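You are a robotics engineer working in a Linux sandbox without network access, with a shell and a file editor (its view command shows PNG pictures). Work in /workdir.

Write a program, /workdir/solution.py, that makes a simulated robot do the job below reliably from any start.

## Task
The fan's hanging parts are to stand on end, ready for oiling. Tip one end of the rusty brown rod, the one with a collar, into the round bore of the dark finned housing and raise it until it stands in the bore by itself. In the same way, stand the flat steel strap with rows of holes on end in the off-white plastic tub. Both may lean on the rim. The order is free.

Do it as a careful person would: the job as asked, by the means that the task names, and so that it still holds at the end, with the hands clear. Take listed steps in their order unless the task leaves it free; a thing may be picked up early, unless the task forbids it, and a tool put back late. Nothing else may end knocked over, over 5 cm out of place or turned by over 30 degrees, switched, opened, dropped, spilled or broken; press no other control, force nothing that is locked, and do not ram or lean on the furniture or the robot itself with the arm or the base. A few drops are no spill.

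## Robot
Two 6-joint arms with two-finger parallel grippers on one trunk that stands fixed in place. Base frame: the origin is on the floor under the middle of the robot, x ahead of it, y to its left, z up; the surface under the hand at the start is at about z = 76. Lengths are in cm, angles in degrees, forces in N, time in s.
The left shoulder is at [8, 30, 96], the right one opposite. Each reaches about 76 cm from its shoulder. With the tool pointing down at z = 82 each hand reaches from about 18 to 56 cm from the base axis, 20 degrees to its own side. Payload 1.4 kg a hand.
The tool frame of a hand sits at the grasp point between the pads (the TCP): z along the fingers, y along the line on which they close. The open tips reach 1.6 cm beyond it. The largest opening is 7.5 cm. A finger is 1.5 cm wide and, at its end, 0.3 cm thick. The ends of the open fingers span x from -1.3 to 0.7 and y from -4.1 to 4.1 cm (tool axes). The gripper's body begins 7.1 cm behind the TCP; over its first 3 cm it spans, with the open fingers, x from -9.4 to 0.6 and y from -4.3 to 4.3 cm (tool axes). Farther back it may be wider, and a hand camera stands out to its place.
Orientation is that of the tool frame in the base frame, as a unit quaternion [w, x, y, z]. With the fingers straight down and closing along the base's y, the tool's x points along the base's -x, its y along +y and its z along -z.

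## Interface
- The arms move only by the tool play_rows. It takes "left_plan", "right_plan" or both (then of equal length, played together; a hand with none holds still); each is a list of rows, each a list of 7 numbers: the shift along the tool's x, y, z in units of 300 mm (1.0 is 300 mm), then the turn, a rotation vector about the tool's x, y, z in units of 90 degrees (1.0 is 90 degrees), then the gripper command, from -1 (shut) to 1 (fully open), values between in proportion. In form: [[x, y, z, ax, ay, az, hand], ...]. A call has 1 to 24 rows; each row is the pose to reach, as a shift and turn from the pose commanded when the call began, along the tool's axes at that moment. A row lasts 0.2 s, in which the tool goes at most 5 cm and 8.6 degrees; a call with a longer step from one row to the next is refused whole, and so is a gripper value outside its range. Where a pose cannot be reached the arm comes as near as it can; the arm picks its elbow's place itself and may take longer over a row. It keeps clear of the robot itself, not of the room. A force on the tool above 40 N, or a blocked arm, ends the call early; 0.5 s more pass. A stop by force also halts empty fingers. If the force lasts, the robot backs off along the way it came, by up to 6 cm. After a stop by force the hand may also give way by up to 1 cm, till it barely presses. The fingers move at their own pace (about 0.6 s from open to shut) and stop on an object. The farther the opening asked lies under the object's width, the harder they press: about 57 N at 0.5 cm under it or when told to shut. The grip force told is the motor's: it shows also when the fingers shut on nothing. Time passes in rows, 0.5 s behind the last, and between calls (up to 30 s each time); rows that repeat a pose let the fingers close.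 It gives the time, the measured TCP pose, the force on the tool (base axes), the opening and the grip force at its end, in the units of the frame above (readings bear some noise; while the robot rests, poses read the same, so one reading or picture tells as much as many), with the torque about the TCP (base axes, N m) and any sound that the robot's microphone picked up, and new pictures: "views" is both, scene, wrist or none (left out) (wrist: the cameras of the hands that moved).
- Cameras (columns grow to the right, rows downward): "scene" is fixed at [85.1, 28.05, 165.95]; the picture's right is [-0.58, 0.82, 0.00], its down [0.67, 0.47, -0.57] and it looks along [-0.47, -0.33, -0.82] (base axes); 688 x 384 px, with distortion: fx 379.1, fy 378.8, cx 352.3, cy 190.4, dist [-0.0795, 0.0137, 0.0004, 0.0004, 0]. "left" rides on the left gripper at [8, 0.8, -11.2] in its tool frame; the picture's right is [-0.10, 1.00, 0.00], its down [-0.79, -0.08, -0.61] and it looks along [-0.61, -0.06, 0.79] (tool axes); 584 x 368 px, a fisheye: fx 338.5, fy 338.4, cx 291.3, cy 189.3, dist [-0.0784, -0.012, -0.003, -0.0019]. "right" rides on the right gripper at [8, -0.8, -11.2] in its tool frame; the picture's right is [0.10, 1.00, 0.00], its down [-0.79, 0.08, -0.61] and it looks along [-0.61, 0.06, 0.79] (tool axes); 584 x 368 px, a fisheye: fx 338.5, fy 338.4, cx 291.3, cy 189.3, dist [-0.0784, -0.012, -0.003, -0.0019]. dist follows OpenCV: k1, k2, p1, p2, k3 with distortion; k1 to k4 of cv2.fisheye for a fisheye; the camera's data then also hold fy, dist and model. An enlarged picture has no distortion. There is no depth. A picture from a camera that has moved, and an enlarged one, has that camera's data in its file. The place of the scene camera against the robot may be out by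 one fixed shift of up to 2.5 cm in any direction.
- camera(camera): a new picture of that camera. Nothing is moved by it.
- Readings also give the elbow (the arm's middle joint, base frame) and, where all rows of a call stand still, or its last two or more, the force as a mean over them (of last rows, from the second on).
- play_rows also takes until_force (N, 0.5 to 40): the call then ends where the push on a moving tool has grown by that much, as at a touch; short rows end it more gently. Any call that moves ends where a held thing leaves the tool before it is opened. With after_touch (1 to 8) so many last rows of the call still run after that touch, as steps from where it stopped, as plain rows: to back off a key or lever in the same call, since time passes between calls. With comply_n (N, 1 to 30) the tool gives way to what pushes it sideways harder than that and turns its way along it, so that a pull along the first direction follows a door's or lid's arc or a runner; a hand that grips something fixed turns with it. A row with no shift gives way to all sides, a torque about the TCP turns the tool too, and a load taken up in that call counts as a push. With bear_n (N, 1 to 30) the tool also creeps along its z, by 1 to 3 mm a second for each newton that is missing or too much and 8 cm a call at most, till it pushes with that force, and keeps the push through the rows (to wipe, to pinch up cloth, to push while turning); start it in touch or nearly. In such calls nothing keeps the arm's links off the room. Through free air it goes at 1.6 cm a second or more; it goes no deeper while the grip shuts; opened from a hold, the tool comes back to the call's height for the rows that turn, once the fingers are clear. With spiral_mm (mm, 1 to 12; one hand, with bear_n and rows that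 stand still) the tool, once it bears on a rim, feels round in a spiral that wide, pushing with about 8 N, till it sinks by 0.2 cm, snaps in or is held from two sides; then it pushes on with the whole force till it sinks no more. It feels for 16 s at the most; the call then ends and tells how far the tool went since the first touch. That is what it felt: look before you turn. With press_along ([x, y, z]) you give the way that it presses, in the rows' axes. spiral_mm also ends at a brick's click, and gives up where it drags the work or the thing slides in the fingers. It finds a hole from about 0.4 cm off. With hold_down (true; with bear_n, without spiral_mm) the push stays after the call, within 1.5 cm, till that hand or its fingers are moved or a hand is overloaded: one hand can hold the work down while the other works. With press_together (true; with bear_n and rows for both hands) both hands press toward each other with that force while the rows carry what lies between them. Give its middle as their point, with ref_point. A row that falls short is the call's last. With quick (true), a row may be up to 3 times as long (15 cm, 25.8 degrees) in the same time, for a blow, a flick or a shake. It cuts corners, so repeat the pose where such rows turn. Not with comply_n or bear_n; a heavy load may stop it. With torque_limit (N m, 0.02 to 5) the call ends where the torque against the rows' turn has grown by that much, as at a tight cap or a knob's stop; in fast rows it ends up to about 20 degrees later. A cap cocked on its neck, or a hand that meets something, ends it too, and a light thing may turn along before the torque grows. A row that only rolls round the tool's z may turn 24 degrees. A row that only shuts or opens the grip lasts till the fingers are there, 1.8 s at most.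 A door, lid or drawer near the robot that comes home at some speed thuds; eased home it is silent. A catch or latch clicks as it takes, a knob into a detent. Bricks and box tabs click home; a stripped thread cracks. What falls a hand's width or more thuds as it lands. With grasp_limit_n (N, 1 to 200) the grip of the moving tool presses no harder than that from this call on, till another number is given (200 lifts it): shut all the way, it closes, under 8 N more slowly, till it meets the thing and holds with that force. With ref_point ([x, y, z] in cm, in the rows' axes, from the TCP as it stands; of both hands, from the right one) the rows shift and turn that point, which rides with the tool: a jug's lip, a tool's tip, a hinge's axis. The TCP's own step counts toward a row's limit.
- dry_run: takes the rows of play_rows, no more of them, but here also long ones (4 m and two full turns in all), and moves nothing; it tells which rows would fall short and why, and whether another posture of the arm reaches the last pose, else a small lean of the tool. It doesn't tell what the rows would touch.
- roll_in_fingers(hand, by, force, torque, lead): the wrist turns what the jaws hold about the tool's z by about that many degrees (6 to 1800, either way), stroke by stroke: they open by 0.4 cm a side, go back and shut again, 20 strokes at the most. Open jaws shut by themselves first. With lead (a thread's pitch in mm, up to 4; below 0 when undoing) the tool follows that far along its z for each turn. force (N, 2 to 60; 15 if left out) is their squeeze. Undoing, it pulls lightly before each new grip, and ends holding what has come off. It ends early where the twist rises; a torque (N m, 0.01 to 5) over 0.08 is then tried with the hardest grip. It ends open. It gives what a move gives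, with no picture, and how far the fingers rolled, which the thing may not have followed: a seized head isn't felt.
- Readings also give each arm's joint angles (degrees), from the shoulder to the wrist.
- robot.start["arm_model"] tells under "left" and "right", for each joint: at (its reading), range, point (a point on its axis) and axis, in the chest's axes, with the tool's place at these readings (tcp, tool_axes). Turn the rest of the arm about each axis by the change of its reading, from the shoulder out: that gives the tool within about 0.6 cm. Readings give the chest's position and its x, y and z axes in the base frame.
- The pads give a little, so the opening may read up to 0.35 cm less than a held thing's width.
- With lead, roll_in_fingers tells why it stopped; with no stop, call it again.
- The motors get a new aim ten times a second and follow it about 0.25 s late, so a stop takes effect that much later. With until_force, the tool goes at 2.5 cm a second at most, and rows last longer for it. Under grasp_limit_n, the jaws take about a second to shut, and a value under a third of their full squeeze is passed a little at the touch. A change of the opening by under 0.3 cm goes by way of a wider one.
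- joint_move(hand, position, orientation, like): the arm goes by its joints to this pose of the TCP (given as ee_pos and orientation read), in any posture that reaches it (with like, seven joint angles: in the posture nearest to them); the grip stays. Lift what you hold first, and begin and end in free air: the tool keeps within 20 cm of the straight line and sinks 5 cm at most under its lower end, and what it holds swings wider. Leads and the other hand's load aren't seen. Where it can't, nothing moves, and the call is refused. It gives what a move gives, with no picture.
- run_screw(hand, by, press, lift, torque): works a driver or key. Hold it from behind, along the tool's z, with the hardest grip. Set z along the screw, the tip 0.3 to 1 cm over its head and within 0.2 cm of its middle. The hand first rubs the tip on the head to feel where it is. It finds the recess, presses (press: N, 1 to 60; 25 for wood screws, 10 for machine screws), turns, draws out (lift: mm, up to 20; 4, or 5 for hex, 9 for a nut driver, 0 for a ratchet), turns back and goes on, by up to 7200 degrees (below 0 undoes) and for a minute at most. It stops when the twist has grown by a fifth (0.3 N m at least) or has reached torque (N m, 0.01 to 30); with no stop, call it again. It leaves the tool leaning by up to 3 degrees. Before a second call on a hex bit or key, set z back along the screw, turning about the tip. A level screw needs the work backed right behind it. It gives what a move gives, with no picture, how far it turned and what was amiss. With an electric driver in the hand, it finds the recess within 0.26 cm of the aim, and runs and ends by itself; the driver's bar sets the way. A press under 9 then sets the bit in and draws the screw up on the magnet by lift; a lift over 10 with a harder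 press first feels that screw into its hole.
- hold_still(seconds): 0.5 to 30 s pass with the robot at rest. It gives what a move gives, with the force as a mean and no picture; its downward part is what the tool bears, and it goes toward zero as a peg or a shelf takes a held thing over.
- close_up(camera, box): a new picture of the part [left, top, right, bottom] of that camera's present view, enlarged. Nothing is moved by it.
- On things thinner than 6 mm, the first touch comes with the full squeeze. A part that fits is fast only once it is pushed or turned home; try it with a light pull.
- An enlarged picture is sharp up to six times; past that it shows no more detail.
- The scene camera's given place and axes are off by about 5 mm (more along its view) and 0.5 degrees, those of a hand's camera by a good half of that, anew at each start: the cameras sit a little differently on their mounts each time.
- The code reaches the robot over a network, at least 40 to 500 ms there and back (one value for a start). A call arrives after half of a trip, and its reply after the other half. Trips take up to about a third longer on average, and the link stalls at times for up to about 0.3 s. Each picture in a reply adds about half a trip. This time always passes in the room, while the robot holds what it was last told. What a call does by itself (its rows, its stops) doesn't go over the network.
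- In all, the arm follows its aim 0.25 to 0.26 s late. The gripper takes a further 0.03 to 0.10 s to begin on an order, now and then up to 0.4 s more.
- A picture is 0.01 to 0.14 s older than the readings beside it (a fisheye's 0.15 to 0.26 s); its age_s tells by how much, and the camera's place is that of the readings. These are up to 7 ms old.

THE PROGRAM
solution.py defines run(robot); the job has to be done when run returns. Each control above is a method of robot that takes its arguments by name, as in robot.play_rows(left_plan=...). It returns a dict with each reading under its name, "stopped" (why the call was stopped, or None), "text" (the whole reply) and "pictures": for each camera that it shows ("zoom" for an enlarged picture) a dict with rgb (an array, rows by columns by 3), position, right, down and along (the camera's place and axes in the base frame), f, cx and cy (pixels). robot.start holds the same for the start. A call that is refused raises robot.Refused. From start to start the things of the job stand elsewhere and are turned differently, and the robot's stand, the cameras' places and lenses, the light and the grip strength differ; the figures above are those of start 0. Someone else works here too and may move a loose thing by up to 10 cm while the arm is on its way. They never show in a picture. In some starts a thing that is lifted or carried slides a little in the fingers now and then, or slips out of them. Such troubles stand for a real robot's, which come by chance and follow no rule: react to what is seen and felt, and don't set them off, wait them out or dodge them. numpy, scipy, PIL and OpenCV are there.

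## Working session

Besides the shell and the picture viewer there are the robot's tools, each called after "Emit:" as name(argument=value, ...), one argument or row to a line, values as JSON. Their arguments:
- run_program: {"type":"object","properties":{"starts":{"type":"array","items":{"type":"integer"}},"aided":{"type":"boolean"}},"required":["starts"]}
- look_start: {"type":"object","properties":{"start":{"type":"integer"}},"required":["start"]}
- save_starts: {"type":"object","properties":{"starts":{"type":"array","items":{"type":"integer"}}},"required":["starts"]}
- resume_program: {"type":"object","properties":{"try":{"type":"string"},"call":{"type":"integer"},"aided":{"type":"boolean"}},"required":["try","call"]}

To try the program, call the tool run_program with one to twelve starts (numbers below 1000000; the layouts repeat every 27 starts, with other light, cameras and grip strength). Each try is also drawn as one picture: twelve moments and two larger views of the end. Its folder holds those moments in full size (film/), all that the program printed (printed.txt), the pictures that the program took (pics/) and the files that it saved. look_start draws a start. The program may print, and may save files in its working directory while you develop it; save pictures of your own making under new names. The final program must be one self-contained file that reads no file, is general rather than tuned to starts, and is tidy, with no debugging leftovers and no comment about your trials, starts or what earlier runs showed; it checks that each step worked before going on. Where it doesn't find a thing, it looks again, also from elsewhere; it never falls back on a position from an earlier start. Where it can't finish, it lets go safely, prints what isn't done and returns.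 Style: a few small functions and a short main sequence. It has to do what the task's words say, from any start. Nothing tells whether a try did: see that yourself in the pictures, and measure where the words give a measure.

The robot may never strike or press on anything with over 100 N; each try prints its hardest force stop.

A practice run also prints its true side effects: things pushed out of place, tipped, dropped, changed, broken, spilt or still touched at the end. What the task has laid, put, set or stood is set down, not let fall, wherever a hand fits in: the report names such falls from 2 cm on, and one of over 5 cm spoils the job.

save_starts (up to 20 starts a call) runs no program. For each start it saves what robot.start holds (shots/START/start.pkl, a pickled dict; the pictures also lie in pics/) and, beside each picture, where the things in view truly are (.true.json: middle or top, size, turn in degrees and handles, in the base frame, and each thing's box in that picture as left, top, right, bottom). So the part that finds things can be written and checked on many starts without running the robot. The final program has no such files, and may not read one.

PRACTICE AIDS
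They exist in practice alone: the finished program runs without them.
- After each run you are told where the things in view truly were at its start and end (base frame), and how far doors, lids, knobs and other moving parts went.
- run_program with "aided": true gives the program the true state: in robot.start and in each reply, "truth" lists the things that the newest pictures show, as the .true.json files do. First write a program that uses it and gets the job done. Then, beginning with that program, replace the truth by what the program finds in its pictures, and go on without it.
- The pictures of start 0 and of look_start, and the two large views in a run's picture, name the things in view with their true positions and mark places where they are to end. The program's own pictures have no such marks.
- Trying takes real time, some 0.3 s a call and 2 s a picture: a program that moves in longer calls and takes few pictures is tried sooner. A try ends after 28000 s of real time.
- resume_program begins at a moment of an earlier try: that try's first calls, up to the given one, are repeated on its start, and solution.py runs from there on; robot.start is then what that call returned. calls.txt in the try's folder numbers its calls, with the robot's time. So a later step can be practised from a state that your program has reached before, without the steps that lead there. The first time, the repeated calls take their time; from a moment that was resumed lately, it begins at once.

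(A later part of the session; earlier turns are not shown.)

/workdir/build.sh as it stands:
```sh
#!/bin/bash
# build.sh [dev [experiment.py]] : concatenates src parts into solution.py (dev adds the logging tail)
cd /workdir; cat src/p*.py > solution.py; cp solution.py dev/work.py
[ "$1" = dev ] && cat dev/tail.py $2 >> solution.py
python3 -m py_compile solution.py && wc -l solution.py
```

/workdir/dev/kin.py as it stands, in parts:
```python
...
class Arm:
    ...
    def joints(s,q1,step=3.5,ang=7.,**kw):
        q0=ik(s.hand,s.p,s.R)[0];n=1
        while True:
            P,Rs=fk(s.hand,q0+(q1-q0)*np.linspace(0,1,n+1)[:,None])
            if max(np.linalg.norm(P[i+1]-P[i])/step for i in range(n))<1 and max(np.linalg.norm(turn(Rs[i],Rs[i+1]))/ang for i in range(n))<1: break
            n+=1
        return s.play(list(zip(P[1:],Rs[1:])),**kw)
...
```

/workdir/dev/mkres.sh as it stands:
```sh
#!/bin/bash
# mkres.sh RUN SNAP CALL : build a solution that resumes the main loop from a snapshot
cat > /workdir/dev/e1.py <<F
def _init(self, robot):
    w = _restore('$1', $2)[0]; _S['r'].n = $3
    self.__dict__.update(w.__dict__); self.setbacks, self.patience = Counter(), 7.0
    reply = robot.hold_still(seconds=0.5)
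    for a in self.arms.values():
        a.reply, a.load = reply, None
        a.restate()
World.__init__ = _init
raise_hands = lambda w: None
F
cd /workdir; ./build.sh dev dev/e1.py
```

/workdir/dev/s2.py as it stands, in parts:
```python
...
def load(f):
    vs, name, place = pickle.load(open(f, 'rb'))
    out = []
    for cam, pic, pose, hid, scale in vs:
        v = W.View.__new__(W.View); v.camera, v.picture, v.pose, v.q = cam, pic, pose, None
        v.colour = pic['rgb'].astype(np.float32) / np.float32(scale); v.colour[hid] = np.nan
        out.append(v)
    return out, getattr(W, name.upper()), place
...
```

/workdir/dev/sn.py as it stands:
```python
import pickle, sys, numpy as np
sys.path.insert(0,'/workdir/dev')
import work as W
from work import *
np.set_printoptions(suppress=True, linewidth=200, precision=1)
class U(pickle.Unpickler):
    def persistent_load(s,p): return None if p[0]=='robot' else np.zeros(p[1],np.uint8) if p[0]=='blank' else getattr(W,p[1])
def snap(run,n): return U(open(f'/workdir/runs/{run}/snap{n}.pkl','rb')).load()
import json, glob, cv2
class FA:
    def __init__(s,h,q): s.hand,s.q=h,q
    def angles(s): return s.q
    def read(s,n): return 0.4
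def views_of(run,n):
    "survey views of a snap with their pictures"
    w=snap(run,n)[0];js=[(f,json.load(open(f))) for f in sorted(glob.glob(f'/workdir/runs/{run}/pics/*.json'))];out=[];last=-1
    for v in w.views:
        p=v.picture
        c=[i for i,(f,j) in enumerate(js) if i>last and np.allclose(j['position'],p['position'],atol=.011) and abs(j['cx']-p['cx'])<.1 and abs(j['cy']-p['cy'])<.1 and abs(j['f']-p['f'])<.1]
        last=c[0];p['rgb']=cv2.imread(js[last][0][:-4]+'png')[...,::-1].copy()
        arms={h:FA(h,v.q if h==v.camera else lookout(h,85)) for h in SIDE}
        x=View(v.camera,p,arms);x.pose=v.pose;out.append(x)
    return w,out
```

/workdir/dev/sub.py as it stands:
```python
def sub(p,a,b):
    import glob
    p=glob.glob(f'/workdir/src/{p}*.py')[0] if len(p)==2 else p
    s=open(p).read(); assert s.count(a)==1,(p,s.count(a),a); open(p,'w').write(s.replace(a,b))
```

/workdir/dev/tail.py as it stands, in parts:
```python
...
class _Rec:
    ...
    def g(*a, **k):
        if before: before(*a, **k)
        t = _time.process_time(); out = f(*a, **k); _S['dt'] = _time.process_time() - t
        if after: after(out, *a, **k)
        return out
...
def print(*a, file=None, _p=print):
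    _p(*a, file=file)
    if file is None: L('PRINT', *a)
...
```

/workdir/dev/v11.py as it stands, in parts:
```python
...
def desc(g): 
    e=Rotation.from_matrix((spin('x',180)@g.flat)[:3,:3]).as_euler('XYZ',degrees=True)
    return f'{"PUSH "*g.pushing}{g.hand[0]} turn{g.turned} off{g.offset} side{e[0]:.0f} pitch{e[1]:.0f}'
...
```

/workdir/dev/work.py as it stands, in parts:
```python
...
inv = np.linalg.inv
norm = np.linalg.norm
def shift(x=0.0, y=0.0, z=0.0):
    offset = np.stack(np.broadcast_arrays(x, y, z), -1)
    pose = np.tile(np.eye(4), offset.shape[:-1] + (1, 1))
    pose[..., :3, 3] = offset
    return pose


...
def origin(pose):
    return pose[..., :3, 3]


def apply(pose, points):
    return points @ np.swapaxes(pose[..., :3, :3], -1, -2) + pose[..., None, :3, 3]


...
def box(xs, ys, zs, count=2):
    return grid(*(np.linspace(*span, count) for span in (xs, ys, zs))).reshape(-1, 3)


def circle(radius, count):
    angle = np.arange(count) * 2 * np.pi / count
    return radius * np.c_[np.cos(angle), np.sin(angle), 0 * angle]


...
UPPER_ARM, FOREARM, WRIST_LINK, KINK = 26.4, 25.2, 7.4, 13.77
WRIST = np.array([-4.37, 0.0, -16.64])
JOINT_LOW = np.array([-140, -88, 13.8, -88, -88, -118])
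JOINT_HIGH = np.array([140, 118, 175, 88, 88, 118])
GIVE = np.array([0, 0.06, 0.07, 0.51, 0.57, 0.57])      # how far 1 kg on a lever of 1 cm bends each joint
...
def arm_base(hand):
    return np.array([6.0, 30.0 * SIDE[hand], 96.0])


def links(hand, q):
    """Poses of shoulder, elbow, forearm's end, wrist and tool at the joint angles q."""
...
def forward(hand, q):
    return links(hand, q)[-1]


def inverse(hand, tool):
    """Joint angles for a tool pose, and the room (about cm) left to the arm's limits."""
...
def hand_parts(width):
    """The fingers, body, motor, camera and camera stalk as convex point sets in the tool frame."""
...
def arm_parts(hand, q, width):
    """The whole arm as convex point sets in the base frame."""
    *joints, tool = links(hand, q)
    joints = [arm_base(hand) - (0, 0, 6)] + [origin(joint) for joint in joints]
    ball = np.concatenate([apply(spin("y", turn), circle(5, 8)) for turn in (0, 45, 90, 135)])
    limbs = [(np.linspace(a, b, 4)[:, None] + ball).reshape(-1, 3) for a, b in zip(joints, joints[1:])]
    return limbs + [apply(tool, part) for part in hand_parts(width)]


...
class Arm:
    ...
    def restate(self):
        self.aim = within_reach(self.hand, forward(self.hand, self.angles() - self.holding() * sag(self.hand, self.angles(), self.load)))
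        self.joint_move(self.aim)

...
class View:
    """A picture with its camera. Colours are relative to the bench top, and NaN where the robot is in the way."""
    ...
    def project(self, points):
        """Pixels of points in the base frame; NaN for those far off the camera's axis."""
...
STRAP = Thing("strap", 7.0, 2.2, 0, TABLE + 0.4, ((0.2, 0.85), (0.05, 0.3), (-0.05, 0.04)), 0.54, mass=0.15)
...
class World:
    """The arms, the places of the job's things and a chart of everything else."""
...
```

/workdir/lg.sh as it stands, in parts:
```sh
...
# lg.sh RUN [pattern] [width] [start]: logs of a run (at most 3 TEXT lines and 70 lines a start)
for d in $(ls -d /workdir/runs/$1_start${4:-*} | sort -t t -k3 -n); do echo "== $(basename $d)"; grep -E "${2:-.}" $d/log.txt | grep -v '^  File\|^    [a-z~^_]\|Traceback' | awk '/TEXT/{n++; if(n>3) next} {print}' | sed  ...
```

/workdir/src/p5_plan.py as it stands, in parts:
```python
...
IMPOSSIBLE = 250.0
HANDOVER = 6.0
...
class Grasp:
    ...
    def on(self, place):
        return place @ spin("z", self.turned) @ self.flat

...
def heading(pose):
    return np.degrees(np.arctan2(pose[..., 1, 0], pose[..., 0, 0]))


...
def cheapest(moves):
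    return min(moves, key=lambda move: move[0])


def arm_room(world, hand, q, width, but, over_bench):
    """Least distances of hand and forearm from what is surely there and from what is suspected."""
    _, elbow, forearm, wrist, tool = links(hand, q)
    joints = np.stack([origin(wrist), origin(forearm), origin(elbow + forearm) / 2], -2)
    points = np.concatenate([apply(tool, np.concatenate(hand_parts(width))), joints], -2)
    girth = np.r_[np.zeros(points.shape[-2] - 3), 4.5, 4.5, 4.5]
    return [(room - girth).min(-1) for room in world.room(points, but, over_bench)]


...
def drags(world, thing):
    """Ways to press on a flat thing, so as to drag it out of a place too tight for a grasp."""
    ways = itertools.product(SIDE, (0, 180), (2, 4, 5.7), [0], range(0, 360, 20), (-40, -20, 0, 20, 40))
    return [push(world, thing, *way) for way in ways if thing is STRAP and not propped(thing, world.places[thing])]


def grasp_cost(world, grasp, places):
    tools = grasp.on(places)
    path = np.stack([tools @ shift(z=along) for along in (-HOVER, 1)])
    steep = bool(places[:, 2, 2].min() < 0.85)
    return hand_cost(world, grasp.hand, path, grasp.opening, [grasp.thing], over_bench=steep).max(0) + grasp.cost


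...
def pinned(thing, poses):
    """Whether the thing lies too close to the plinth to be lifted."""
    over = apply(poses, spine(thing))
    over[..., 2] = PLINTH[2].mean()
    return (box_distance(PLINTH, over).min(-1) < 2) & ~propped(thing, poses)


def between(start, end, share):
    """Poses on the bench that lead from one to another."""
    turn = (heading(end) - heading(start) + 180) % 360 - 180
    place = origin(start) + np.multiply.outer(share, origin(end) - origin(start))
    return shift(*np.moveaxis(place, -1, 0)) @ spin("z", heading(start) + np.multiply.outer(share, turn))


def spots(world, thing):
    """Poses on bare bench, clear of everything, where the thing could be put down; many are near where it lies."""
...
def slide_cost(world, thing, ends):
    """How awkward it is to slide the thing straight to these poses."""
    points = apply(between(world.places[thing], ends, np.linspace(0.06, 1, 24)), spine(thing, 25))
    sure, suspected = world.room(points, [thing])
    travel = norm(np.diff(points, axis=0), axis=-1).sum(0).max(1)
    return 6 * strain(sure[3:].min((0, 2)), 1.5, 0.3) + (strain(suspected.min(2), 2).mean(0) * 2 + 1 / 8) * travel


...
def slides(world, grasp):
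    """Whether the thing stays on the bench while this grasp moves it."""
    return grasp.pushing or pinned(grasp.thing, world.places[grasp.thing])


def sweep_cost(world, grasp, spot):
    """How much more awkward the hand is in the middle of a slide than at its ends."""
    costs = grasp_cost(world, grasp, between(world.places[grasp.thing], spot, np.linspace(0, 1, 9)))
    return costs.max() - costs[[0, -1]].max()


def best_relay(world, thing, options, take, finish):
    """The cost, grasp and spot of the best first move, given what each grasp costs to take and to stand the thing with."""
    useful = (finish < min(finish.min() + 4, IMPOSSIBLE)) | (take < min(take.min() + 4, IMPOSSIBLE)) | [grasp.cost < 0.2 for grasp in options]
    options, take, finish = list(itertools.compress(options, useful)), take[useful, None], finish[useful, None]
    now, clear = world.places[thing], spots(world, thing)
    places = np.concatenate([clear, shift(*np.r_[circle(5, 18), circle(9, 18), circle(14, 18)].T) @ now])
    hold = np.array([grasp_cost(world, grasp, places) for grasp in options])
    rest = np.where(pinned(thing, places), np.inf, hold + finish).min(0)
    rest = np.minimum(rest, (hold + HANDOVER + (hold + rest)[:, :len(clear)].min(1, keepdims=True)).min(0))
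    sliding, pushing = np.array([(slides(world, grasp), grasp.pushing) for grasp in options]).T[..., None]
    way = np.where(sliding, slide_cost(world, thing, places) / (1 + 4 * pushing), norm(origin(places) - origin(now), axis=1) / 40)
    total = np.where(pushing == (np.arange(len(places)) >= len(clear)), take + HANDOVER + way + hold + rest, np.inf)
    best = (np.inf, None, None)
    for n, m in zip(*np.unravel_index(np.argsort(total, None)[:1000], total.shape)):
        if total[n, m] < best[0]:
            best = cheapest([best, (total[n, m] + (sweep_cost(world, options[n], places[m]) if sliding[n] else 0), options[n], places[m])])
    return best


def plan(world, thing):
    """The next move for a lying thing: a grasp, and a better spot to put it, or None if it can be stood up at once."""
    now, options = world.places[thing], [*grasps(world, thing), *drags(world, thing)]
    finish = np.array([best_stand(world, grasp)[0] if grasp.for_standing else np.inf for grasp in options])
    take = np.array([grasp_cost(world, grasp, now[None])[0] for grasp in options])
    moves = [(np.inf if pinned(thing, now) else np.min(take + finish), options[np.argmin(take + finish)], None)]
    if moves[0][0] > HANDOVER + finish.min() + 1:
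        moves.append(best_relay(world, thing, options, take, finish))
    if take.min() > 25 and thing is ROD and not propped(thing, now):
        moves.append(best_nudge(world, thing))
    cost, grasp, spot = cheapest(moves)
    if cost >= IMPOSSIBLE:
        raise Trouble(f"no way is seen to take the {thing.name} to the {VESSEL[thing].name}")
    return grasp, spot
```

```bash
cd /workdir; grep -c "" runs/044_start104/calls.txt; sed -n '52,56p;88,93p' runs/044_start104/calls.txt; dev/mkres.sh 044_start104 90 90; grep -n "surveyed" src/p6_job.py
```

```text
542
52 155.9 s camera
53 169.5 s play_rows
54 170.3 s play_rows
55 171.2 s play_rows
56 173.2 s play_rows
88 243.4 s close_up
89 243.6 s close_up
90 243.8 s close_up
91 279.3 s play_rows
92 282.0 s play_rows
93 282.8 s play_rows
1486 solution.py
317:    world, surveyed = World(robot), False
322:            surveyed = (surveyed or attempt(world, survey, next(turns))) and attempt(world, stand_up, thing)
324:            surveyed = all(attempt(world, check_standing, thing) for thing in VESSEL)
```

Emit:
resume_program(
  try="044_start104",
  call=90,
  aided=true,
)

```text
start 104: the program ran to its end; ended at 1593 s after 561 calls; force stops 1, the hardest at 40 N; side effects: none; picture: runs/045_start104/film.png
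truly, at the start (base frame, cm): short rusty down-rod middle [22.0, 11.8, 77.5], turned -92.0 degrees; bore of the finned housing top [53.4, 55.5, 75.9], turned 135.0 degrees; slotted strap middle [16.8, 50.9, 76.2], turned 153.0 degrees; plastic tub middle [55.6, 8.6, 80.3], turned 11.0 degrees; parts tray middle [42.4, 28.3, 77.2], turned 135.0 degrees; slot insulating paper middle [57.4, 41.6, 76.0]; leather wallet middle [66.5, 36.4, 77.4], turned 121.0 degrees; finned motor housing middle [54.9, 57.0, 82.7], turned 135.0 degrees; thin screwdriver middle [35.0, 59.9, 76.6], turned -98.0 degrees; hexagonal pot middle [30.3, 67.7, 78.0], turned 141.0 degrees; oil can middle [81.0, -16.6, 85.3], turned 155.0 degrees; burnt fan stator middle [83.4, 31.1, 83.7], turned 155.0 degrees
truly, at the end (base frame, cm): short rusty down-rod middle [55.4, 59.1, 91.1], turned 133.0 degrees; bore of the finned housing top [56.3, 55.0, 75.9], turned 148.0 degrees; slotted strap middle [60.7, 7.9, 83.4], turned 78.0 degrees; plastic tub middle [56.7, 8.7, 80.3], turned 9.0 degrees; grey fan top cover middle [-5.5, 67.9, 82.5], turned 169.0 degrees; grey fan stator middle [-5.9, 67.9, 84.4], turned 169.0 degrees; grey fan bottom cover middle [-4.6, 68.0, 78.6], turned 169.0 degrees; notebook middle [5.7, 70.7, 76.8], turned 95.0 degrees; combination pliers middle [16.8, 68.2, 76.7], turned -99.0 degrees; combination pliers handle middle [18.5, 69.1, 76.7], turned to 0.0 degrees (shut 0.0, open 32.0); hexagonal pot middle [30.3, 67.7, 78.0], turned 141.0 degrees; short screwdriver middle [22.8, 72.5, 77.0], turned -83.0 degrees; pin punch middle [14.8, 78.5, 76.4], turned -92.0 degrees; steel scale pan middle [0.8, 85.6, 81.6], turned 133.0 degrees; wire scale middle [-5.7, 82.6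, 77.7], turned 115.0 degrees; thin screwdriver middle [35.4, 62.2, 76.6], turned -96.0 degrees
truly, parts that move: combination pliers handle turns from 0 (shut) to 32 (open) degrees: 0 at the start, 0 to 0 on the way, 0 at the end; tare key slides from 0 (shut) to 2 (open) mm: -0 at the start, -0 to -0 on the way, -0 at the end
stopped in row 1 (left hand): the arm was blocked (forearm on something outside); the commanded pose is now the measured one
stopped in row 6 (left hand): the arm was blocked; the commanded pose is now the measured one
the left hand does not hold the rod
stopped in row 1 (left hand): the held thing left the tool; the commanded pose is now the measured one
the strap is no longer seen
stopped in row 8 (left hand): the force on the tool passed its limit at 40 N (the readings are from after the stop); the commanded pose is now the measured one
stopped in row 6 (left hand): the held thing left the tool; the commanded pose is now the measured one
Done: the strap in the tub.
Done: the rod in the housing.
```

```bash
cd /workdir; grep -E 'PLAN|PRINT|STOPPED|TEXT|sink|trace|look strap|  strap|slid|HOVER|housing \[' runs/045_start104/log.txt | sed -E 's/^ *([0-9]+) +[0-9]+s +/\1 /; s/  +/ /g; s/\[ /[/g' | cut -c1-200 | head -90
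```

```text
126 strap [10.4 48.3 76.4] hd 63 tilt -0 TRUE [9.1 48.7 76.2] yaw 154.0 tilt 0 z [76.0, 76.4]
126 housing [54.4 54.1 89.5] hd 0 tilt -0 TRUE [53.4 55.5 75.9] yaw 135.0 tilt None z None
126 PLAN strap take 4.0 PUSH l turn180 off4 side-40 pitch6 SLIDE -> [24.4 48.3 76.4] hd 63 tilt -0 (9s)
130 look strap 0.71 moved 0.2 [10.3 48.4 76.4] hd 62 tilt -0 matches 141 TRUE [9.1 48.7 76.2] yaw 154.0 tilt 0 z [76.0, 76.4]
133 look strap 0.64 moved 0.1 [10.3 48.5 76.4] hd 62 tilt -0 matches 105 TRUE [9.1 48.7 76.2] yaw 154.0 tilt 0 z [76.0, 76.4]
143 trace 2.8/0.0/3 2.4/0.1/2 2.2/0.3/3 2.2/0.6/6 2.2/1.0/11 2.2/1.3/12 2.1/1.7/14
143 sink -> 0.4 l w 0.36 g 0 F [-0.6 -0.2 14.2] lag [0.2 0.7 1.7] 
153 STOPPED play_rows stopped in row 1 (left hand): the arm was blocked (forearm on somethin [(0.4, 0.0), (0.43, 0.0)] []
154 PRINT stopped in row 1 (left hand): the arm was blocked (forearm on something outside); the commanded pose is now the measured one
157 STOPPED play_rows stopped in row 6 (left hand): the arm was blocked; the commanded pose [(4.96, 0.1), (0.43, 0.1)] []
158 PRINT stopped in row 6 (left hand): the arm was blocked; the commanded pose is now the measured one
191 strap [10.1 48.3 76.4] hd 64 tilt -0 TRUE [8.9 48.8 76.2] yaw 155.0 tilt 0 z [76.0, 76.4]
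191 housing [55.5 54.1 89.5] hd 0 tilt -0 TRUE [54.6 55.4 75.9] yaw 140.0 tilt None z None
191 PLAN rod take 0.5 l turn0 off-1.5 side18 pitch-10 RELAY -> [26.3 13.6 77.4] hd 103 tilt -0 (9s)
207 trace 4.5/0.3/3 3.8/0.4/1 3.1/0.3/2 2.8/0.4/5 2.7/0.9/8 2.7/1.3/11 2.7/1.7/15
207 sink -> 0.7 l w 5.32 g 0 F [1.9 0.9 14.7] lag [0.3 0.3 1.7] 
215 before sink l w 2.20 g 60 F [0.5 -1.9 -2.9] lag [0.3 0.2 -0.4] q4 -1.1/-1.4 | load [26.4 13.5 85.6] hd 102 tilt 0 TRUE [26.6 13.8 85.3] yaw -77.0 tilt 6 z [83.2, 87.4]
226 trace 3.0/-0.3/4 2.6/-0.3/5 2.4/0.0/2 2.4/0.5/5 2.3/1.0/8 2.3/1.4/13 2.3/1.9/17
227 sink -> 0.3 l w 2.20 g 60 F [3.9 0.1 17. ] lag [1.2 -0.4 1.9] q4 3.2/-1.4 | load [26.4 13.4 77.7] hd 102 tilt 0 TRUE [26.6 14. 77.5] yaw -77.0 tilt 6 z [75.3, 79.6]
231 PLAN rod take 0.0 l turn0 off1 side-0 pitch12 STAND (5s)
246 trace 3.7/0.5/2 3.0/0.4/3 2.6/0.5/2 1.9/0.3/1 1.9/0.8/8 1.8/1.2/9 1.8/1.7/12
246 sink -> -0.0 l w 5.43 g 0 F [-3.2 2.2 11.3] lag [-0.1 -0.1 1.7] 
249 PRINT the left hand does not hold the rod
250 STOPPED play_rows stopped in row 1 (left hand): the held thing left the tool; the comman [(0.0, 32.3), (0.43, 0.1)] []
251 PRINT stopped in row 1 (left hand): the held thing left the tool; the commanded pose is now the measured one
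288 strap [10.1 48.4 76.4] hd 64 tilt -0 TRUE [8.9 48.8 76.2] yaw 155.0 tilt 0 z [76.0, 76.4]
290 housing [55.6 54.1 89.5] hd 0 tilt -0 TRUE [54.6 55.4 75.9] yaw 140.0 tilt None z None
290 PLAN strap take 3.9 PUSH l turn180 off4 side-40 pitch6 SLIDE -> [24.1 48.4 76.4] hd 64 tilt -0 (8s)
293 look strap 0.71 moved 0.2 [10.1 48.4 76.4] hd 63 tilt -0 matches 166 TRUE [8.9 48.8 76.2] yaw 155.0 tilt 0 z [76.0, 76.4]
296 look strap 0.65 moved 0.2 [10.2 48.5 76.4] hd 64 tilt -0 matches 115 TRUE [8.9 48.8 76.2] yaw 155.0 tilt 0 z [76.0, 76.4]
306 trace 2.7/0.1/3 2.3/0.1/2 2.2/0.4/5 2.2/0.8/7 2.2/1.1/10 2.1/1.4/13 2.1/1.8/17
306 sink -> 0.4 l w 0.38 g 0 F [7.6 -2.9 14.4] lag [0.6 0.3 1.8] 
319 slid 2.1/1.5/13 2.5/1.9/15 2.1/2.0/11 2.0/1.9/9 1.9/1.7/9 1.9/1.5/10 2.0/1.4/10 2.1/1.4/5 8.3/0.1/3 [24.1 48.4 76.4] hd 64 tilt -0 TRUE [8.6 48.9 76.2] yaw 156.0 tilt 0 z [76.0, 76.4]
319 PLAN strap take 0.2 l turn180 off4.7 side-0 pitch0 STAND (6s)
323 look strap 0.55 moved 14.7 [10.2 48.5 76.4] hd 70 tilt -0 matches 220 TRUE [8.6 48.9 76.2] yaw 156.0 tilt 0 z [76.0, 76.4]
323 PLAN strap take 8.7 PUSH l turn180 off4 side-40 pitch6 SLIDE -> [23.3 43.7 76.4] hd 70 tilt -0 (8s)
327 look strap 0.72 moved 0.9 [9.9 48.6 76.4] hd 65 tilt -0 matches 207 TRUE [8.6 48.9 76.2] yaw 156.0 tilt 0 z [76.0, 76.4]
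331 look strap 0.64 moved 0.2 [9.8 48.6 76.4] hd 64 tilt -0 matches 116 TRUE [8.6 48.9 76.2] yaw 156.0 tilt 0 z [76.0, 76.4]
340 trace 2.8/0.2/1 2.4/0.2/2 2.2/0.4/4 2.2/0.8/7 2.2/1.2/9 2.2/1.5/11 2.1/1.8/14
340 sink -> 0.4 l w 0.48 g 0 F [3.6 -0.9 13.1] lag [0.4 0.7 1.8] 
354 slid 2.4/1.9/14 2.3/2.1/9 2.0/2.0/10 1.9/1.8/9 1.9/1.7/10 2.0/1.5/8 2.0/1.5/8 2.1/1.4/8 8.1/-0.1/5 [23.3 43.7 76.4] hd 70 tilt -0 TRUE [8.2 49. 76.2] yaw 158.0 tilt 0 z [76.0, 76.4]
354 PLAN strap take 0.0 l turn180 off4.7 side-0 pitch12 STAND (6s)
357 look strap 0.17 moved None [23.3 43.7 76.4] hd 70 tilt -0 matches 285 TRUE [8.2 49. 76.2] yaw 158.0 tilt 0 z [76.0, 76.4]
357 PRINT the strap is no longer seen
390 strap [9.5 48.5 76.4] hd 67 tilt -0 TRUE [8.2 49. 76.2] yaw 158.0 tilt 0 z [76.0, 76.4]
390 housing [57.2 53.6 89.5] hd 0 tilt -0 TRUE [56.3 55. 75.9] yaw 148.0 tilt None z None
390 PLAN rod take 0.0 l turn0 off3 side-0 pitch0 STAND (5s)
406 trace 3.3/0.3/2 2.8/0.3/3 2.3/0.4/2 1.9/0.4/2 1.8/0.9/6 1.8/1.4/9 1.8/1.8/14
406 sink -> 0.2 l w 5.31 g 0 F [3.1 -2.2 13. ] lag [0.1 -0.3 1.8] 
416 HOVER face-165 lean270 tilt9/9 cost 0.6 l w 2.19 g 60 F [-5.8 -5.3 -4.7] lag [-0.3 0.1 -5.4] q4 6.6/5.8
419 before sink l w 2.19 g 60 F [0.4 -0.7 -2.2] lag [-0.1 0.1 -4.7] q4 6.5/5.8 | load [56.8 56. 109.6] hd -74 tilt 81 TRUE [56.2 57.2 108.2] yaw 126.0 tilt 90 z [93.0, 123.4]
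434 trace 19.6/-1.8/2 19.6/-1.2/3 19.5/-0.6/3 19.5/0.0/3 19.5/0.6/2 19.4/1.1/4 19.4/1.7/5
435 sink -> 1.8 l w 2.19 g 60 F [4.2 2.2 -0.3] lag [0.4 0.5 1.7] q4 -3.1/5.8 | load [56.4 57.7 92.8] hd -69 tilt 81 TRUE [55.9 58.8 91.2] yaw 130.0 tilt 90 z [76.0, 106.4]
440 PLAN strap take 7.1 PUSH l turn180 off2 side40 pitch-6 SLIDE -> [4.5 48.5 76.4] hd 67 tilt -0 (7s)
442 STOPPED play_rows stopped in row 8 (left hand): the force on the tool passed its limit a [(0.6, 0.1), (0.43, 0.0)] []
443 PRINT stopped in row 8 (left hand): the force on the tool passed its limit at 40 N (the readings are from after the stop); the commanded pose is now the measured one
477 housing [57.3 53.7 89.5] hd 0 tilt -0 TRUE [56.3 55. 75.9] yaw 148.0 tilt None z None
477 strap [9.5 48.5 76.4] hd 68 tilt -0 TRUE [8.2 49. 76.2] yaw 158.0 tilt 0 z [76.0, 76.4]
477 PLAN strap take 0.1 PUSH l turn180 off5.7 side-20 pitch3 SLIDE -> [23.5 48.5 76.4] hd 68 tilt -0 (7s)
480 look strap 0.67 moved 0.3 [9.3 48.6 76.4] hd 67 tilt -0 matches 225 TRUE [8.2 49. 76.2] yaw 158.0 tilt 0 z [76.0, 76.4]
483 look strap 0.62 moved 0.1 [9.3 48.6 76.4] hd 67 tilt -0 matches 108 TRUE [8.2 49. 76.2] yaw 158.0 tilt 0 z [76.0, 76.4]
492 trace 3.3/0.2/2 2.8/0.2/2 2.4/0.3/2 2.3/0.7/6 2.3/1.1/11 2.2/1.5/10 2.2/1.9/14
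492 sink -> 0.2 l w 0.35 g 0 F [2.6 -1.1 13.6] lag [0.2 1.3 1.9] 
506 slid 2.2/1.7/9 2.2/1.7/9 2.2/1.8/10 2.2/1.7/10 2.2/1.8/10 2.2/1.8/11 2.2/1.9/10 2.3/1.9/9 9.2/-0.6/4 [23.5 48.5 76.4] hd 68 tilt -0 TRUE [20. 50.4 76.2] yaw 139.0 tilt 0 z [76.0, 76.4]
506 PLAN strap take 0.3 l turn180 off3.5 side-0 pitch12 STAND (5s)
510 look strap 0.77 moved 5.0 [21.2 49.7 76.4] hd 49 tilt -0 matches 257 TRUE [20. 50.4 76.2] yaw 139.0 tilt 0 z [76.0, 76.4]
510 PLAN strap take 0.0 l turn180 off0 side-0 pitch12 SLIDE -> [25.3 47.4 76.4] hd 65 tilt -0 (8s)
514 look strap 0.77 moved 0.1 [21.2 49.7 76.4] hd 49 tilt -0 matches 321 TRUE [20. 50.4 76.2] yaw 139.0 tilt 0 z [76.0, 76.4]
518 look strap 0.76 moved 0.2 [21.1 49.7 76.4] hd 48 tilt -0 matches 302 TRUE [20. 50.4 76.2] yaw 139.0 tilt 0 z [76.0, 76.4]
527 trace 3.2/0.4/2 2.7/0.4/2 2.2/0.3/3 1.8/0.5/5 1.8/1.0/7 1.8/1.4/10 1.8/1.9/14
527 sink -> -0.1 l w 7.02 g 0 F [-0.7 0.2 14.1] lag [0.5 0.6 1.9] 
538 slid 1.8/1.0/7 1.8/1.4/10 1.8/1.9/14 1.8/1.2/10 1.9/1.0/7 1.9/0.7/7 1.9/0.4/3 1.9/0.1/3 9.4/-0.3/2 [25.3 47.4 76.4] hd 65 tilt -0 TRUE [24.2 47.9 76.2] yaw 156.0 tilt 0 z [76.0, 76.4]
538 PLAN strap take 0.0 l turn180 off3.5 side-0 pitch0 STAND (5s)
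541 look strap 0.79 moved 0.3 [25.2 47.2 76.4] hd 65 tilt -0 matches 247 TRUE [24.2 47.9 76.2] yaw 156.0 tilt 0 z [76.0, 76.4]
545 look strap 0.78 moved 0.1 [25.3 47.1 76.4] hd 65 tilt -0 matches 246 TRUE [24.2 47.9 76.2] yaw 156.0 tilt 0 z [76.0, 76.4]
553 trace 3.4/0.4/3 2.6/0.2/4 2.4/0.4/2 1.8/0.3/7 1.8/0.8/7 1.8/1.3/10 1.8/1.8/14
553 sink -> 0.2 l w 6.99 g 0 F [1.4 2.9 13.6] lag [0.4 0.4 1.8] 
556 STOPPED play_rows stopped in row 6 (left hand): the held thing left the tool; the comman [(0.0, 43.2), (0.43, 0.1)] []
557 PRINT stopped in row 6 (left hand): the held thing left the tool; the commanded pose is now the measured one
594 housing [57.3 53.7 89.5] hd 0 tilt -0 TRUE [56.3 55. 75.9] yaw 148.0 tilt None z None
594 strap [24.9 46.5 76.4] hd 65 tilt -0 TRUE [23.8 47.2 76.2] yaw 156.0 tilt 0 z [76.0, 76.4]
594 PLAN strap take 0.0 l turn180 off3.5 side-0 pitch0 STAND (6s)
598 look strap 0.78 moved 0.2 [25. 46.5 76.4] hd 66 tilt -0 matches 227 TRUE [23.8 47.2 76.2] yaw 156.0 tilt 0 z [76.0, 76.4]
601 look strap 0.78 moved 0.1 [24.9 46.5 76.4] hd 66 tilt -0 matches 255 TRUE [23.8 47.2 76.2] yaw 156.0 tilt 0 z [76.0, 76.4]
610 trace 3.4/0.3/2 2.8/0.3/3 2.3/0.3/4 1.9/0.4/3 1.8/0.8/7 1.8/1.3/11 1.8/1.8/14
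610 sink -> 0.2 l w 6.98 g 0 F [-3.1 -0.9 13.5] lag [0.3 0.5 1.8] 
620 HOVER face166 lean180 tilt10/10 cost 2.8 l w 4.30 g 59 F [-1.2 0.8 -1.4] lag [-0.4 0.3 -1.3] q4 3.1/1.7
622 before sink l w 4.30 g 59 F [-0.3 -0.2 1.6] lag [-0.3 0.2 -1.1] q4 3.0/1.7 | load [57.1 7. 96.8] hd 166 tilt 80 TRUE [57.7 8.7 96. ] yaw 77.0 tilt 84 z [88.9, 103.0]
636 trace 11.6/-1.0/5 11.6/-0.5/6 11.6/-0.0/6 11.6/0.4/5 11.5/0.9/5 11.5/1.4/4 11.5/1.9/3
637 sink -> 0.9 l w 4.30 g 59 F [-2.2 1.1 -0.5] lag [0.6 -0.5 1.9] q4 -1.6/1.7 | load [60. 6.2 84.2] hd 167 tilt 81 TRUE [60.5 7.8 83.4] yaw 77.0 tilt 85 z [76.4, 90.4]
```

View /workdir/runs/045_start104/film.png

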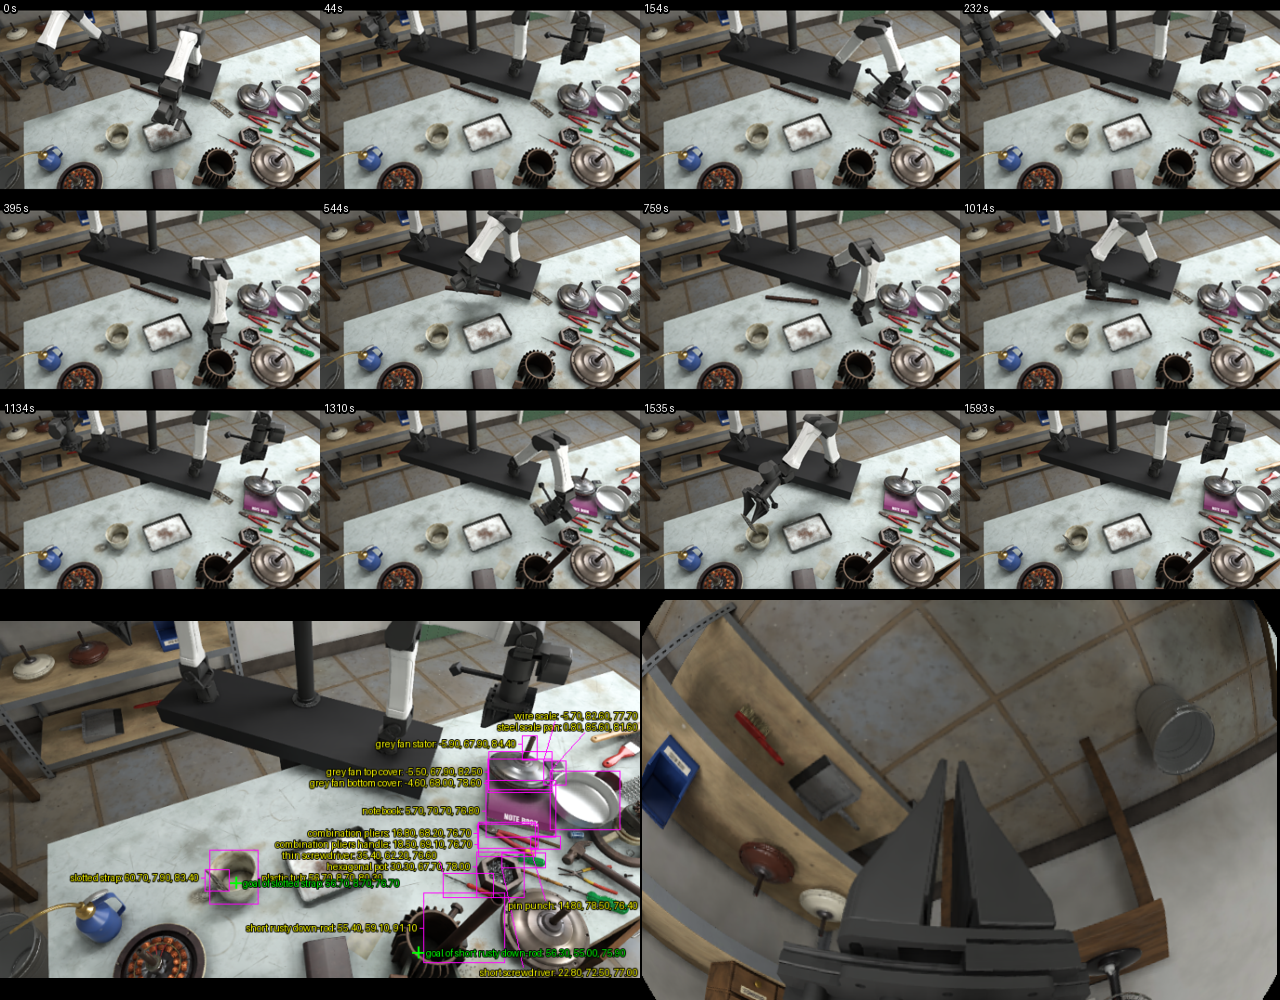

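```bash
cd /workdir/dev; cat > t10.py <<'E'
from sn import *
w=snap('044_start104',90)[0]
v=[x for x in w.views if x.camera=='left'][0];mount=inv(forward('left',v.q))@v.given
def pose(j):
    p=shift(*j['position']);p[:3,:3]=np.transpose([j['right'],j['down'],j['along']]);return p
def draw(run,z,l):
    jz=json.load(open(f'/workdir/runs/{run}/pics/{z}_zoom.json'));jl=json.load(open(f'/workdir/runs/{run}/pics/{l}_left.json'))
    im=cv2.imread(f'/workdir/runs/{run}/pics/{z}_zoom.png');im=np.uint8(255*(im/255)**0.55)
    q=inverse('left',pose(jl)@inv(mount))[0]+w.errors['left']
    V=View.__new__(View);V.picture=jz;V.pose=w.scene.pose
    sh,el,fo,wr,tool=links('left',q)
    def hull(P,c): cv2.polylines(im,[cv2.convexHull(V.project(P).astype(np.int32))],True,c,1)
    for p in hand_parts(7)[2:]: hull(apply(tool,p),(0,255,0))
    hull(apply(wr,box((-10,-3),(-3,3),(-3,3))),(0,0,255))
    for f in (wr,fo):
        cv2.circle(im,tuple(V.project(origin(f)[None])[0].astype(int).tolist()),4,(255,255,0),-1)
    print(q)
    return cv2.resize(im,(760,int(760*im.shape[0]/im.shape[1])))
import os
def pairs(run):
    fs=sorted(os.listdir(f'/workdir/runs/{run}/pics'));fs=[f[:-4] for f in fs if f.endswith('png')]
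    return [(a[:3],b[:3]) for a,b in zip(fs,fs[1:]) if 'zoom' in a and 'left' in b and int(b[:3])==int(a[:3])+1]
P=pairs('044_start104');print(P,pairs('045_start104'))
ims=[draw('044_start104',*P[i]) for i in (0,3,7)]+[draw('045_start104',*pairs('045_start104')[i]) for i in (-1,)]
H=max(i.shape[0] for i in ims);ims=[np.pad(i,((0,H-i.shape[0]),(0,0),(0,0))) for i in ims]
cv2.imwrite('/tmp/d.png',np.vstack([np.hstack(ims[:2]),np.hstack(ims[2:])]))
E
python3 t10.py
```

```text
[('051', '052'), ('055', '056'), ('060', '061'), ('065', '066'), ('115', '116'), ('118', '119'), ('174', '175'), ('182', '183'), ('228', '229'), ('231', '232'), ('288', '289'), ('292', '293'), ('417', '418'), ('420', '421'), ('467', '468'), ('471', '472'), ('522', '523'), ('527', '528'), ('567', '568'), ('575', '576')] [('156', '157'), ('159', '160'), ('228', '229'), ('232', '233'), ('267', '268'), ('270', '271'), ('329', '330'), ('332', '333'), ('360', '361'), ('364', '365'), ('369', '370'), ('395', '396'), ('435', '436'), ('439', '440'), ('457', '458'), ('523', '524'), ('526', '527'), ('553', '554'), ('557', '558'), ('561', '562'), ('585', '586'), ('589', '590'), ('643', '644'), ('646', '647'), ('665', '666')]
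[ 60.7  23.4 108.8  59.8  -0.8   2.6]
[ 72.2  23.  119.8  49.    2.   -8.7]
[ 72.2  27.7 116.9  57.3   4.4  -8.3]
[-27.5  17.6 113.5 -30.1  13.3   2.8]
```

View /tmp/d.png

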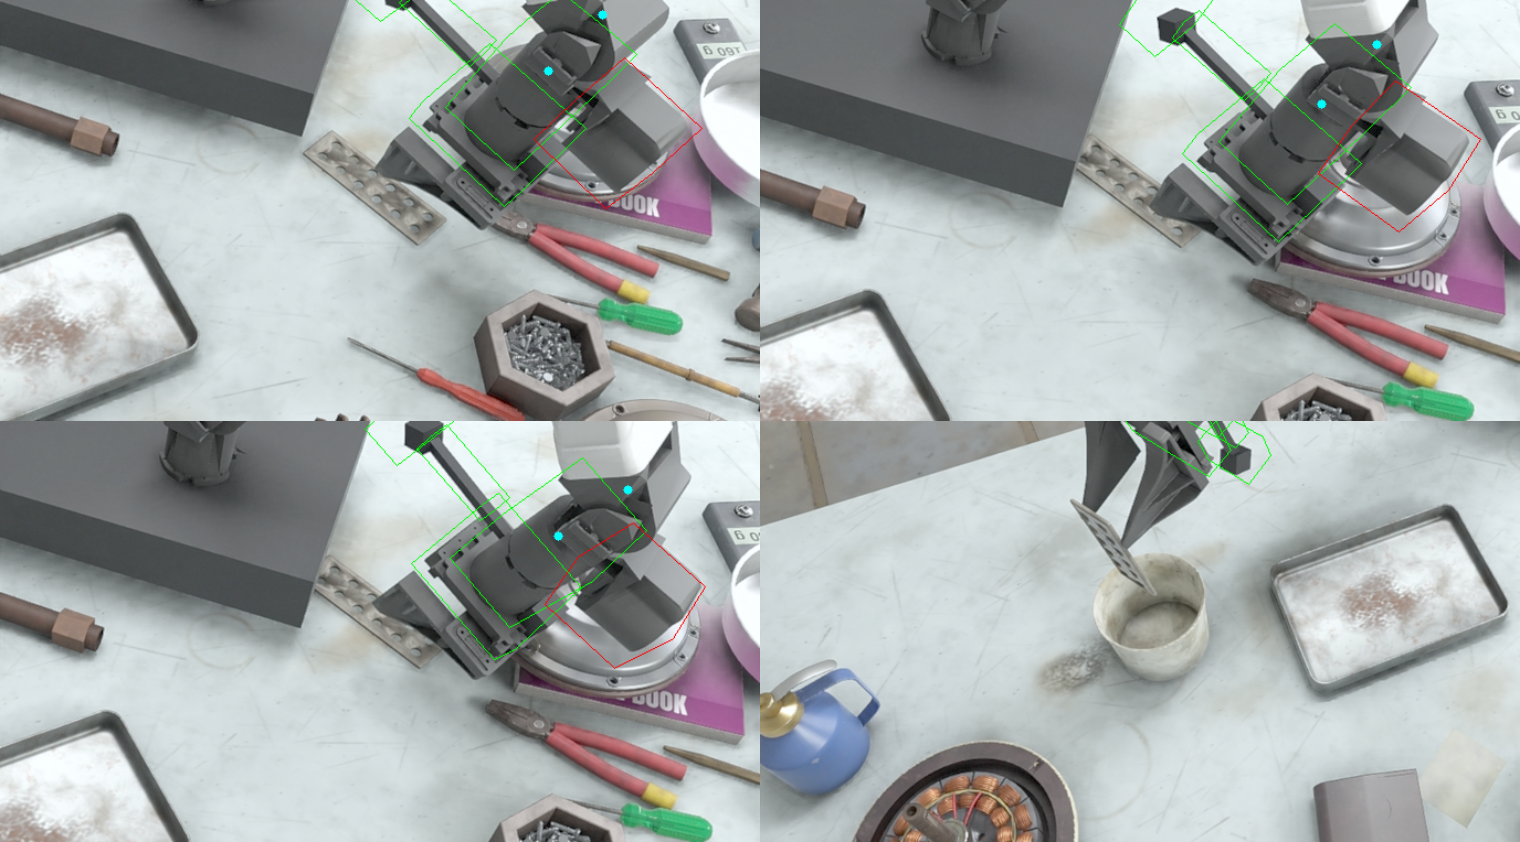

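```bash
cd /workdir/dev; python3 - <<'E'
from sub import sub
sub('p1','''    joints = [arm_base(hand) - (0, 0, 6)] + [origin(joint) for joint in joints]
''','''    joints = [arm_base(hand) - (0, 0, 6)] + [origin(joint) for joint in (*joints, joints[-1] @ WRIST_MOTOR)]
''')
sub('p1','''WRIST = np.array([-4.37, 0.0, -16.64])
''','''WRIST = np.array([-4.37, 0.0, -16.64])
WRIST_MOTOR = shift(x=-6)
''')
sub('p5','''    joints = np.stack([origin(wrist), origin(forearm), origin(elbow + forearm) / 2], -2)
    points = np.concatenate([apply(tool, np.concatenate(hand_parts(width))), joints], -2)
    girth = np.r_[np.zeros(points.shape[-2] - 3), 4.5, 4.5, 4.5]
''','''    joints = origin(np.stack([wrist @ WRIST_MOTOR, wrist, forearm, (elbow + forearm) / 2], -3))
    points = np.concatenate([apply(tool, np.concatenate(hand_parts(width))), joints], -2)
    girth = np.r_[np.zeros(points.shape[-2] - 4), [4.5] * 4]
''')
sub('p5','(-40, -20, 0, 20, 40))','(-20, 0, 20))')
s=open('/workdir/src/p5_plan.py').read()
a=s.index('def best_relay');b=s.index('def plan(')
s=s[:a]+'''def best_relay(world, thing, options, take, finish):
    """The cost, grasp and spot of the best first move, given what each grasp costs to take and to stand the thing with."""
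    useful = (finish < min(finish.min() + 4, IMPOSSIBLE)) | (take < min(take.min() + 8, IMPOSSIBLE)) | [grasp.cost < 0.2 for grasp in options]
    options, take, finish = list(itertools.compress(options, useful)), take[useful, None], finish[useful, None]
    sliding, pushing = np.array([(slides(world, grasp), grasp.pushing) for grasp in options]).T[..., None]
    now, clear, outward = world.places[thing], spots(world, thing), np.concatenate([circle(radius, 24) for radius in (5, 9, 14)])
    places = np.concatenate([clear, shift(*outward[outward[:, 0] > -1].T) @ now])
    dragged = np.arange(len(places)) >= len(clear)
    hold = np.array([grasp_cost(world, grasp, places) for grasp in options])
    grip = np.where(pushing, np.inf, hold)
    rest = np.where(pinned(thing, places), np.inf, grip + finish).min(0)
    rest = np.minimum(rest, (grip + HANDOVER + (grip + rest)[:, ~dragged].min(1, keepdims=True)).min(0))
    way = np.where(sliding, slide_cost(world, thing, places) / (1 + 4 * pushing), norm(origin(places) - origin(now), axis=1) / 40)
    total = np.where(pushing == dragged, take + HANDOVER + way + hold + rest, np.inf)
    best = (np.inf, None, None)
    for n, m in zip(*np.unravel_index(np.argsort(total, None)[:1000], total.shape)):
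        if total[n, m] < best[0]:
            best = cheapest([best, (total[n, m] + (sweep_cost(world, options[n], places[m]) if sliding[n] else 0), options[n], places[m])])
    return best


'''+s[b:]
open('/workdir/src/p5_plan.py','w').write(s)
E
cd ..; ./build.sh dev; cd dev; cat > t8.py <<'E'
from sn import *
from v11 import desc
import time
for run,n in [('044_start104',90),('045_start104',126),('045_start104',390),('044_start104',36)]:
  w=snap(run,n)[0];print(run,n)
  for k in range(4):
    t=time.time()
    try: g,sp=plan(w,STRAP);now=w.places[STRAP]
    except Trouble as e: print(e);break
    if sp is None: print('  STAND',desc(g));break
    print(' ',desc(g),heading(g.on(now)).round(),g.on(now)[:3,2].round(1),origin(sp),heading(sp).round(),grasp_cost(w,g,between(now,sp,np.linspace(0,1,9))).round(),slide_cost(w,STRAP,sp[None]).round(),round(time.time()-t))
    w.places[STRAP]=sp
E
python3 t8.py
```

```text
1480 solution.py
044_start104 90
  PUSH l turn180 off2 side-13 pitch15 -157.0 [-0.3 -0.1 -0.9] [23.84 44.6  76.4 ] 63.0 [21. 13.  6.  5.  5.  4.  4.  4.  4.] [98.] 7
  STAND l turn180 off4.7 side-0 pitch12
045_start104 126
  PUSH l turn180 off4 side-20 pitch3 163.0 [-0.3  0.1 -0.9] [23.9  44.71 76.4 ] 63.0 [16.  7.  8.  7.  5.  4.  4.  4.  4.] [110.] 6
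  STAND l turn180 off4.7 side-0 pitch12
045_start104 390
  PUSH l turn180 off2 side-17 pitch10 -173.0 [-0.3 -0.  -0.9] [23.47 48.49 76.4 ] 67.0 [19. 17. 11.  6.  4.  4.  4.  4.  4.] [224.] 6
  STAND l turn180 off3.5 side-0 pitch0
044_start104 36
  PUSH l turn0 off2 side7 pitch-19 -137.0 [-0.3 -0.2 -0.9] [27.97 40.53 76.4 ] 63.0 [4. 4. 4. 4. 4. 4. 4. 4. 4.] [2.] 7
  STAND l turn180 off4.7 side-0 pitch0
```

```bash
cd /workdir; cat > dev/e2.py <<'E'
_init0 = World.__init__
def _init(self, robot):
    r = dict(robot.hold_still(seconds=0.5)); r['pictures'] = robot.camera(camera='scene')['pictures']; robot.start = r
    _init0(self, robot)
    for a in self.arms.values(): a.restate()
World.__init__ = _init
E
./build.sh dev dev/e2.py; grep -n "look strap\|PLAN strap" runs/027_start3/log.txt | cut -c1-170 | head; sed -n '54,58p' runs/027_start3/calls.txt
```

```text
1486 solution.py
11: 47   115s PLAN strap take 0.0 l turn180 off3.5 side-0 pitch0 SLIDE -> [18.6 51.1 76.4] hd 17 tilt -0 (3s)
12: 51   132s   look strap 0.71 moved 0.2 [16.6 48.9 76.4] hd 26 tilt -0 matches 126 TRUE [15.1 49.1 76.2] yaw 117.0 tilt 0 z [76.0, 76.4]
13: 56   142s   look strap 0.56 moved 5.6 [12.  45.8 76.4] hd 26 tilt -0 matches 97 TRUE [10.4 45.8 76.2] yaw 118.0 tilt 0 z [76.0, 76.4]
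14: 56   142s PLAN strap take 1.2 l turn180 off4.7 side-0 pitch12 SLIDE -> [19.9 50.8 76.4] hd 10 tilt -0 (3s)
15: 60   157s   look strap 0.56 moved 0.1 [11.9 45.8 76.4] hd 26 tilt -0 matches 116 TRUE [10.4 45.8 76.2] yaw 118.0 tilt 0 z [76.0, 76.4]
16: 63   169s   look strap 0.54 moved 0.1 [11.9 45.7 76.4] hd 26 tilt -0 matches 86 TRUE [10.4 45.8 76.2] yaw 118.0 tilt 0 z [76.0, 76.4]
271:1283  1163s PLAN strap take 0.0 l turn180 off4.7 side-0 pitch12 STAND (2s)
272:1286  1167s   look strap 0.81 moved 0.3 [19.9 50.7 76.4] hd 11 tilt -0 matches 177 TRUE [18.3 51.  76.2] yaw 102.0 tilt 0 z [76.0, 76.4]
273:1290  1180s   look strap 0.81 moved 0.1 [19.9 50.7 76.4] hd 11 tilt -0 matches 162 TRUE [18.3 51.  76.2] yaw 102.0 tilt 0 z [76.0, 76.4]
54 142.0 s play_rows
55 142.1 s close_up
56 142.2 s camera
57 156.0 s play_rows
58 156.8 s play_rows
```

Emit:
resume_program(
  try="044_start104",
  call=44,
  aided=true,
)

```text
start 104: the program ran to its end; ended at 1282 s after 497 calls; force stops 0; side effects: none; picture: runs/046_start104/film.png
truly, at the start (base frame, cm): short rusty down-rod middle [22.0, 11.8, 77.5], turned -92.0 degrees; bore of the finned housing top [53.4, 55.5, 75.9], turned 135.0 degrees; slotted strap middle [16.8, 50.9, 76.2], turned 153.0 degrees; plastic tub middle [55.6, 8.6, 80.3], turned 11.0 degrees; parts tray middle [42.4, 28.3, 77.2], turned 135.0 degrees; slot insulating paper middle [57.4, 41.6, 76.0]; leather wallet middle [66.5, 36.4, 77.4], turned 121.0 degrees; finned motor housing middle [54.9, 57.0, 82.7], turned 135.0 degrees; thin screwdriver middle [35.0, 59.9, 76.6], turned -98.0 degrees; hexagonal pot middle [30.3, 67.7, 78.0], turned 141.0 degrees; oil can middle [81.0, -16.6, 85.3], turned 155.0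 degrees; burnt fan stator middle [83.4, 31.1, 83.7], turned 155.0 degrees
truly, at the end (base frame, cm): short rusty down-rod middle [49.4, 54.4, 91.2], turned -169.0 degrees; bore of the finned housing top [53.4, 55.5, 75.9], turned 135.0 degrees; slotted strap middle [60.8, 7.6, 83.3], turned 77.0 degrees; plastic tub middle [56.8, 8.6, 80.3], turned 10.0 degrees; grey fan top cover middle [6.1, 65.8, 83.3], turned 175.0 degrees; grey fan stator middle [6.1, 65.8, 85.3], turned 175.0 degrees; grey fan bottom cover middle [6.1, 65.8, 79.4], turned 175.0 degrees; notebook middle [5.7, 70.6, 76.8], turned 95.0 degrees; combination pliers middle [16.8, 68.2, 76.7], turned -99.0 degrees; combination pliers handle middle [18.5, 69.1, 76.7], turned to 0.0 degrees (shut 0.0, open 32.0); hexagonal pot middle [30.3, 67.7, 78.0], turned 141.0 degrees; short screwdriver middle [22.8, 72.5, 77.0], turned -83.0 degrees; pin punch middle [14.8, 78.5, 76.4], turned -92.0 degrees; steel scale pan middle [1.0, 85.3, 81.6], turned 135.0 degrees; thin screwdriver middle [35.0, 59.9, 76.6], turned -98.0 degrees; wire scale middle [-5.7, 82.6, 77.7], turned 115.0 degrees
truly, parts that move: combination pliers handle turns from 0 (shut) to 32 (open) degrees: 0 at the start, 0 to 0 on the way, 0 at the end; tare key slides from 0 (shut) to 2 (open) mm: -0 at the start, -0 to -0 on the way, -0 at the end
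stopped in row 6 (left hand): the held thing left the tool; the commanded pose is now the measured one
the left hand does not hold the rod
stopped in row 1 (left hand): the held thing left the tool; the commanded pose is now the measured one
stopped in row 6 (left hand): the held thing left the tool; the commanded pose is now the measured one
stopped in row 1 (left hand): the held thing left the tool; the commanded pose is now the measured one
Done: the strap in the tub.
Done: the rod in the housing.
```

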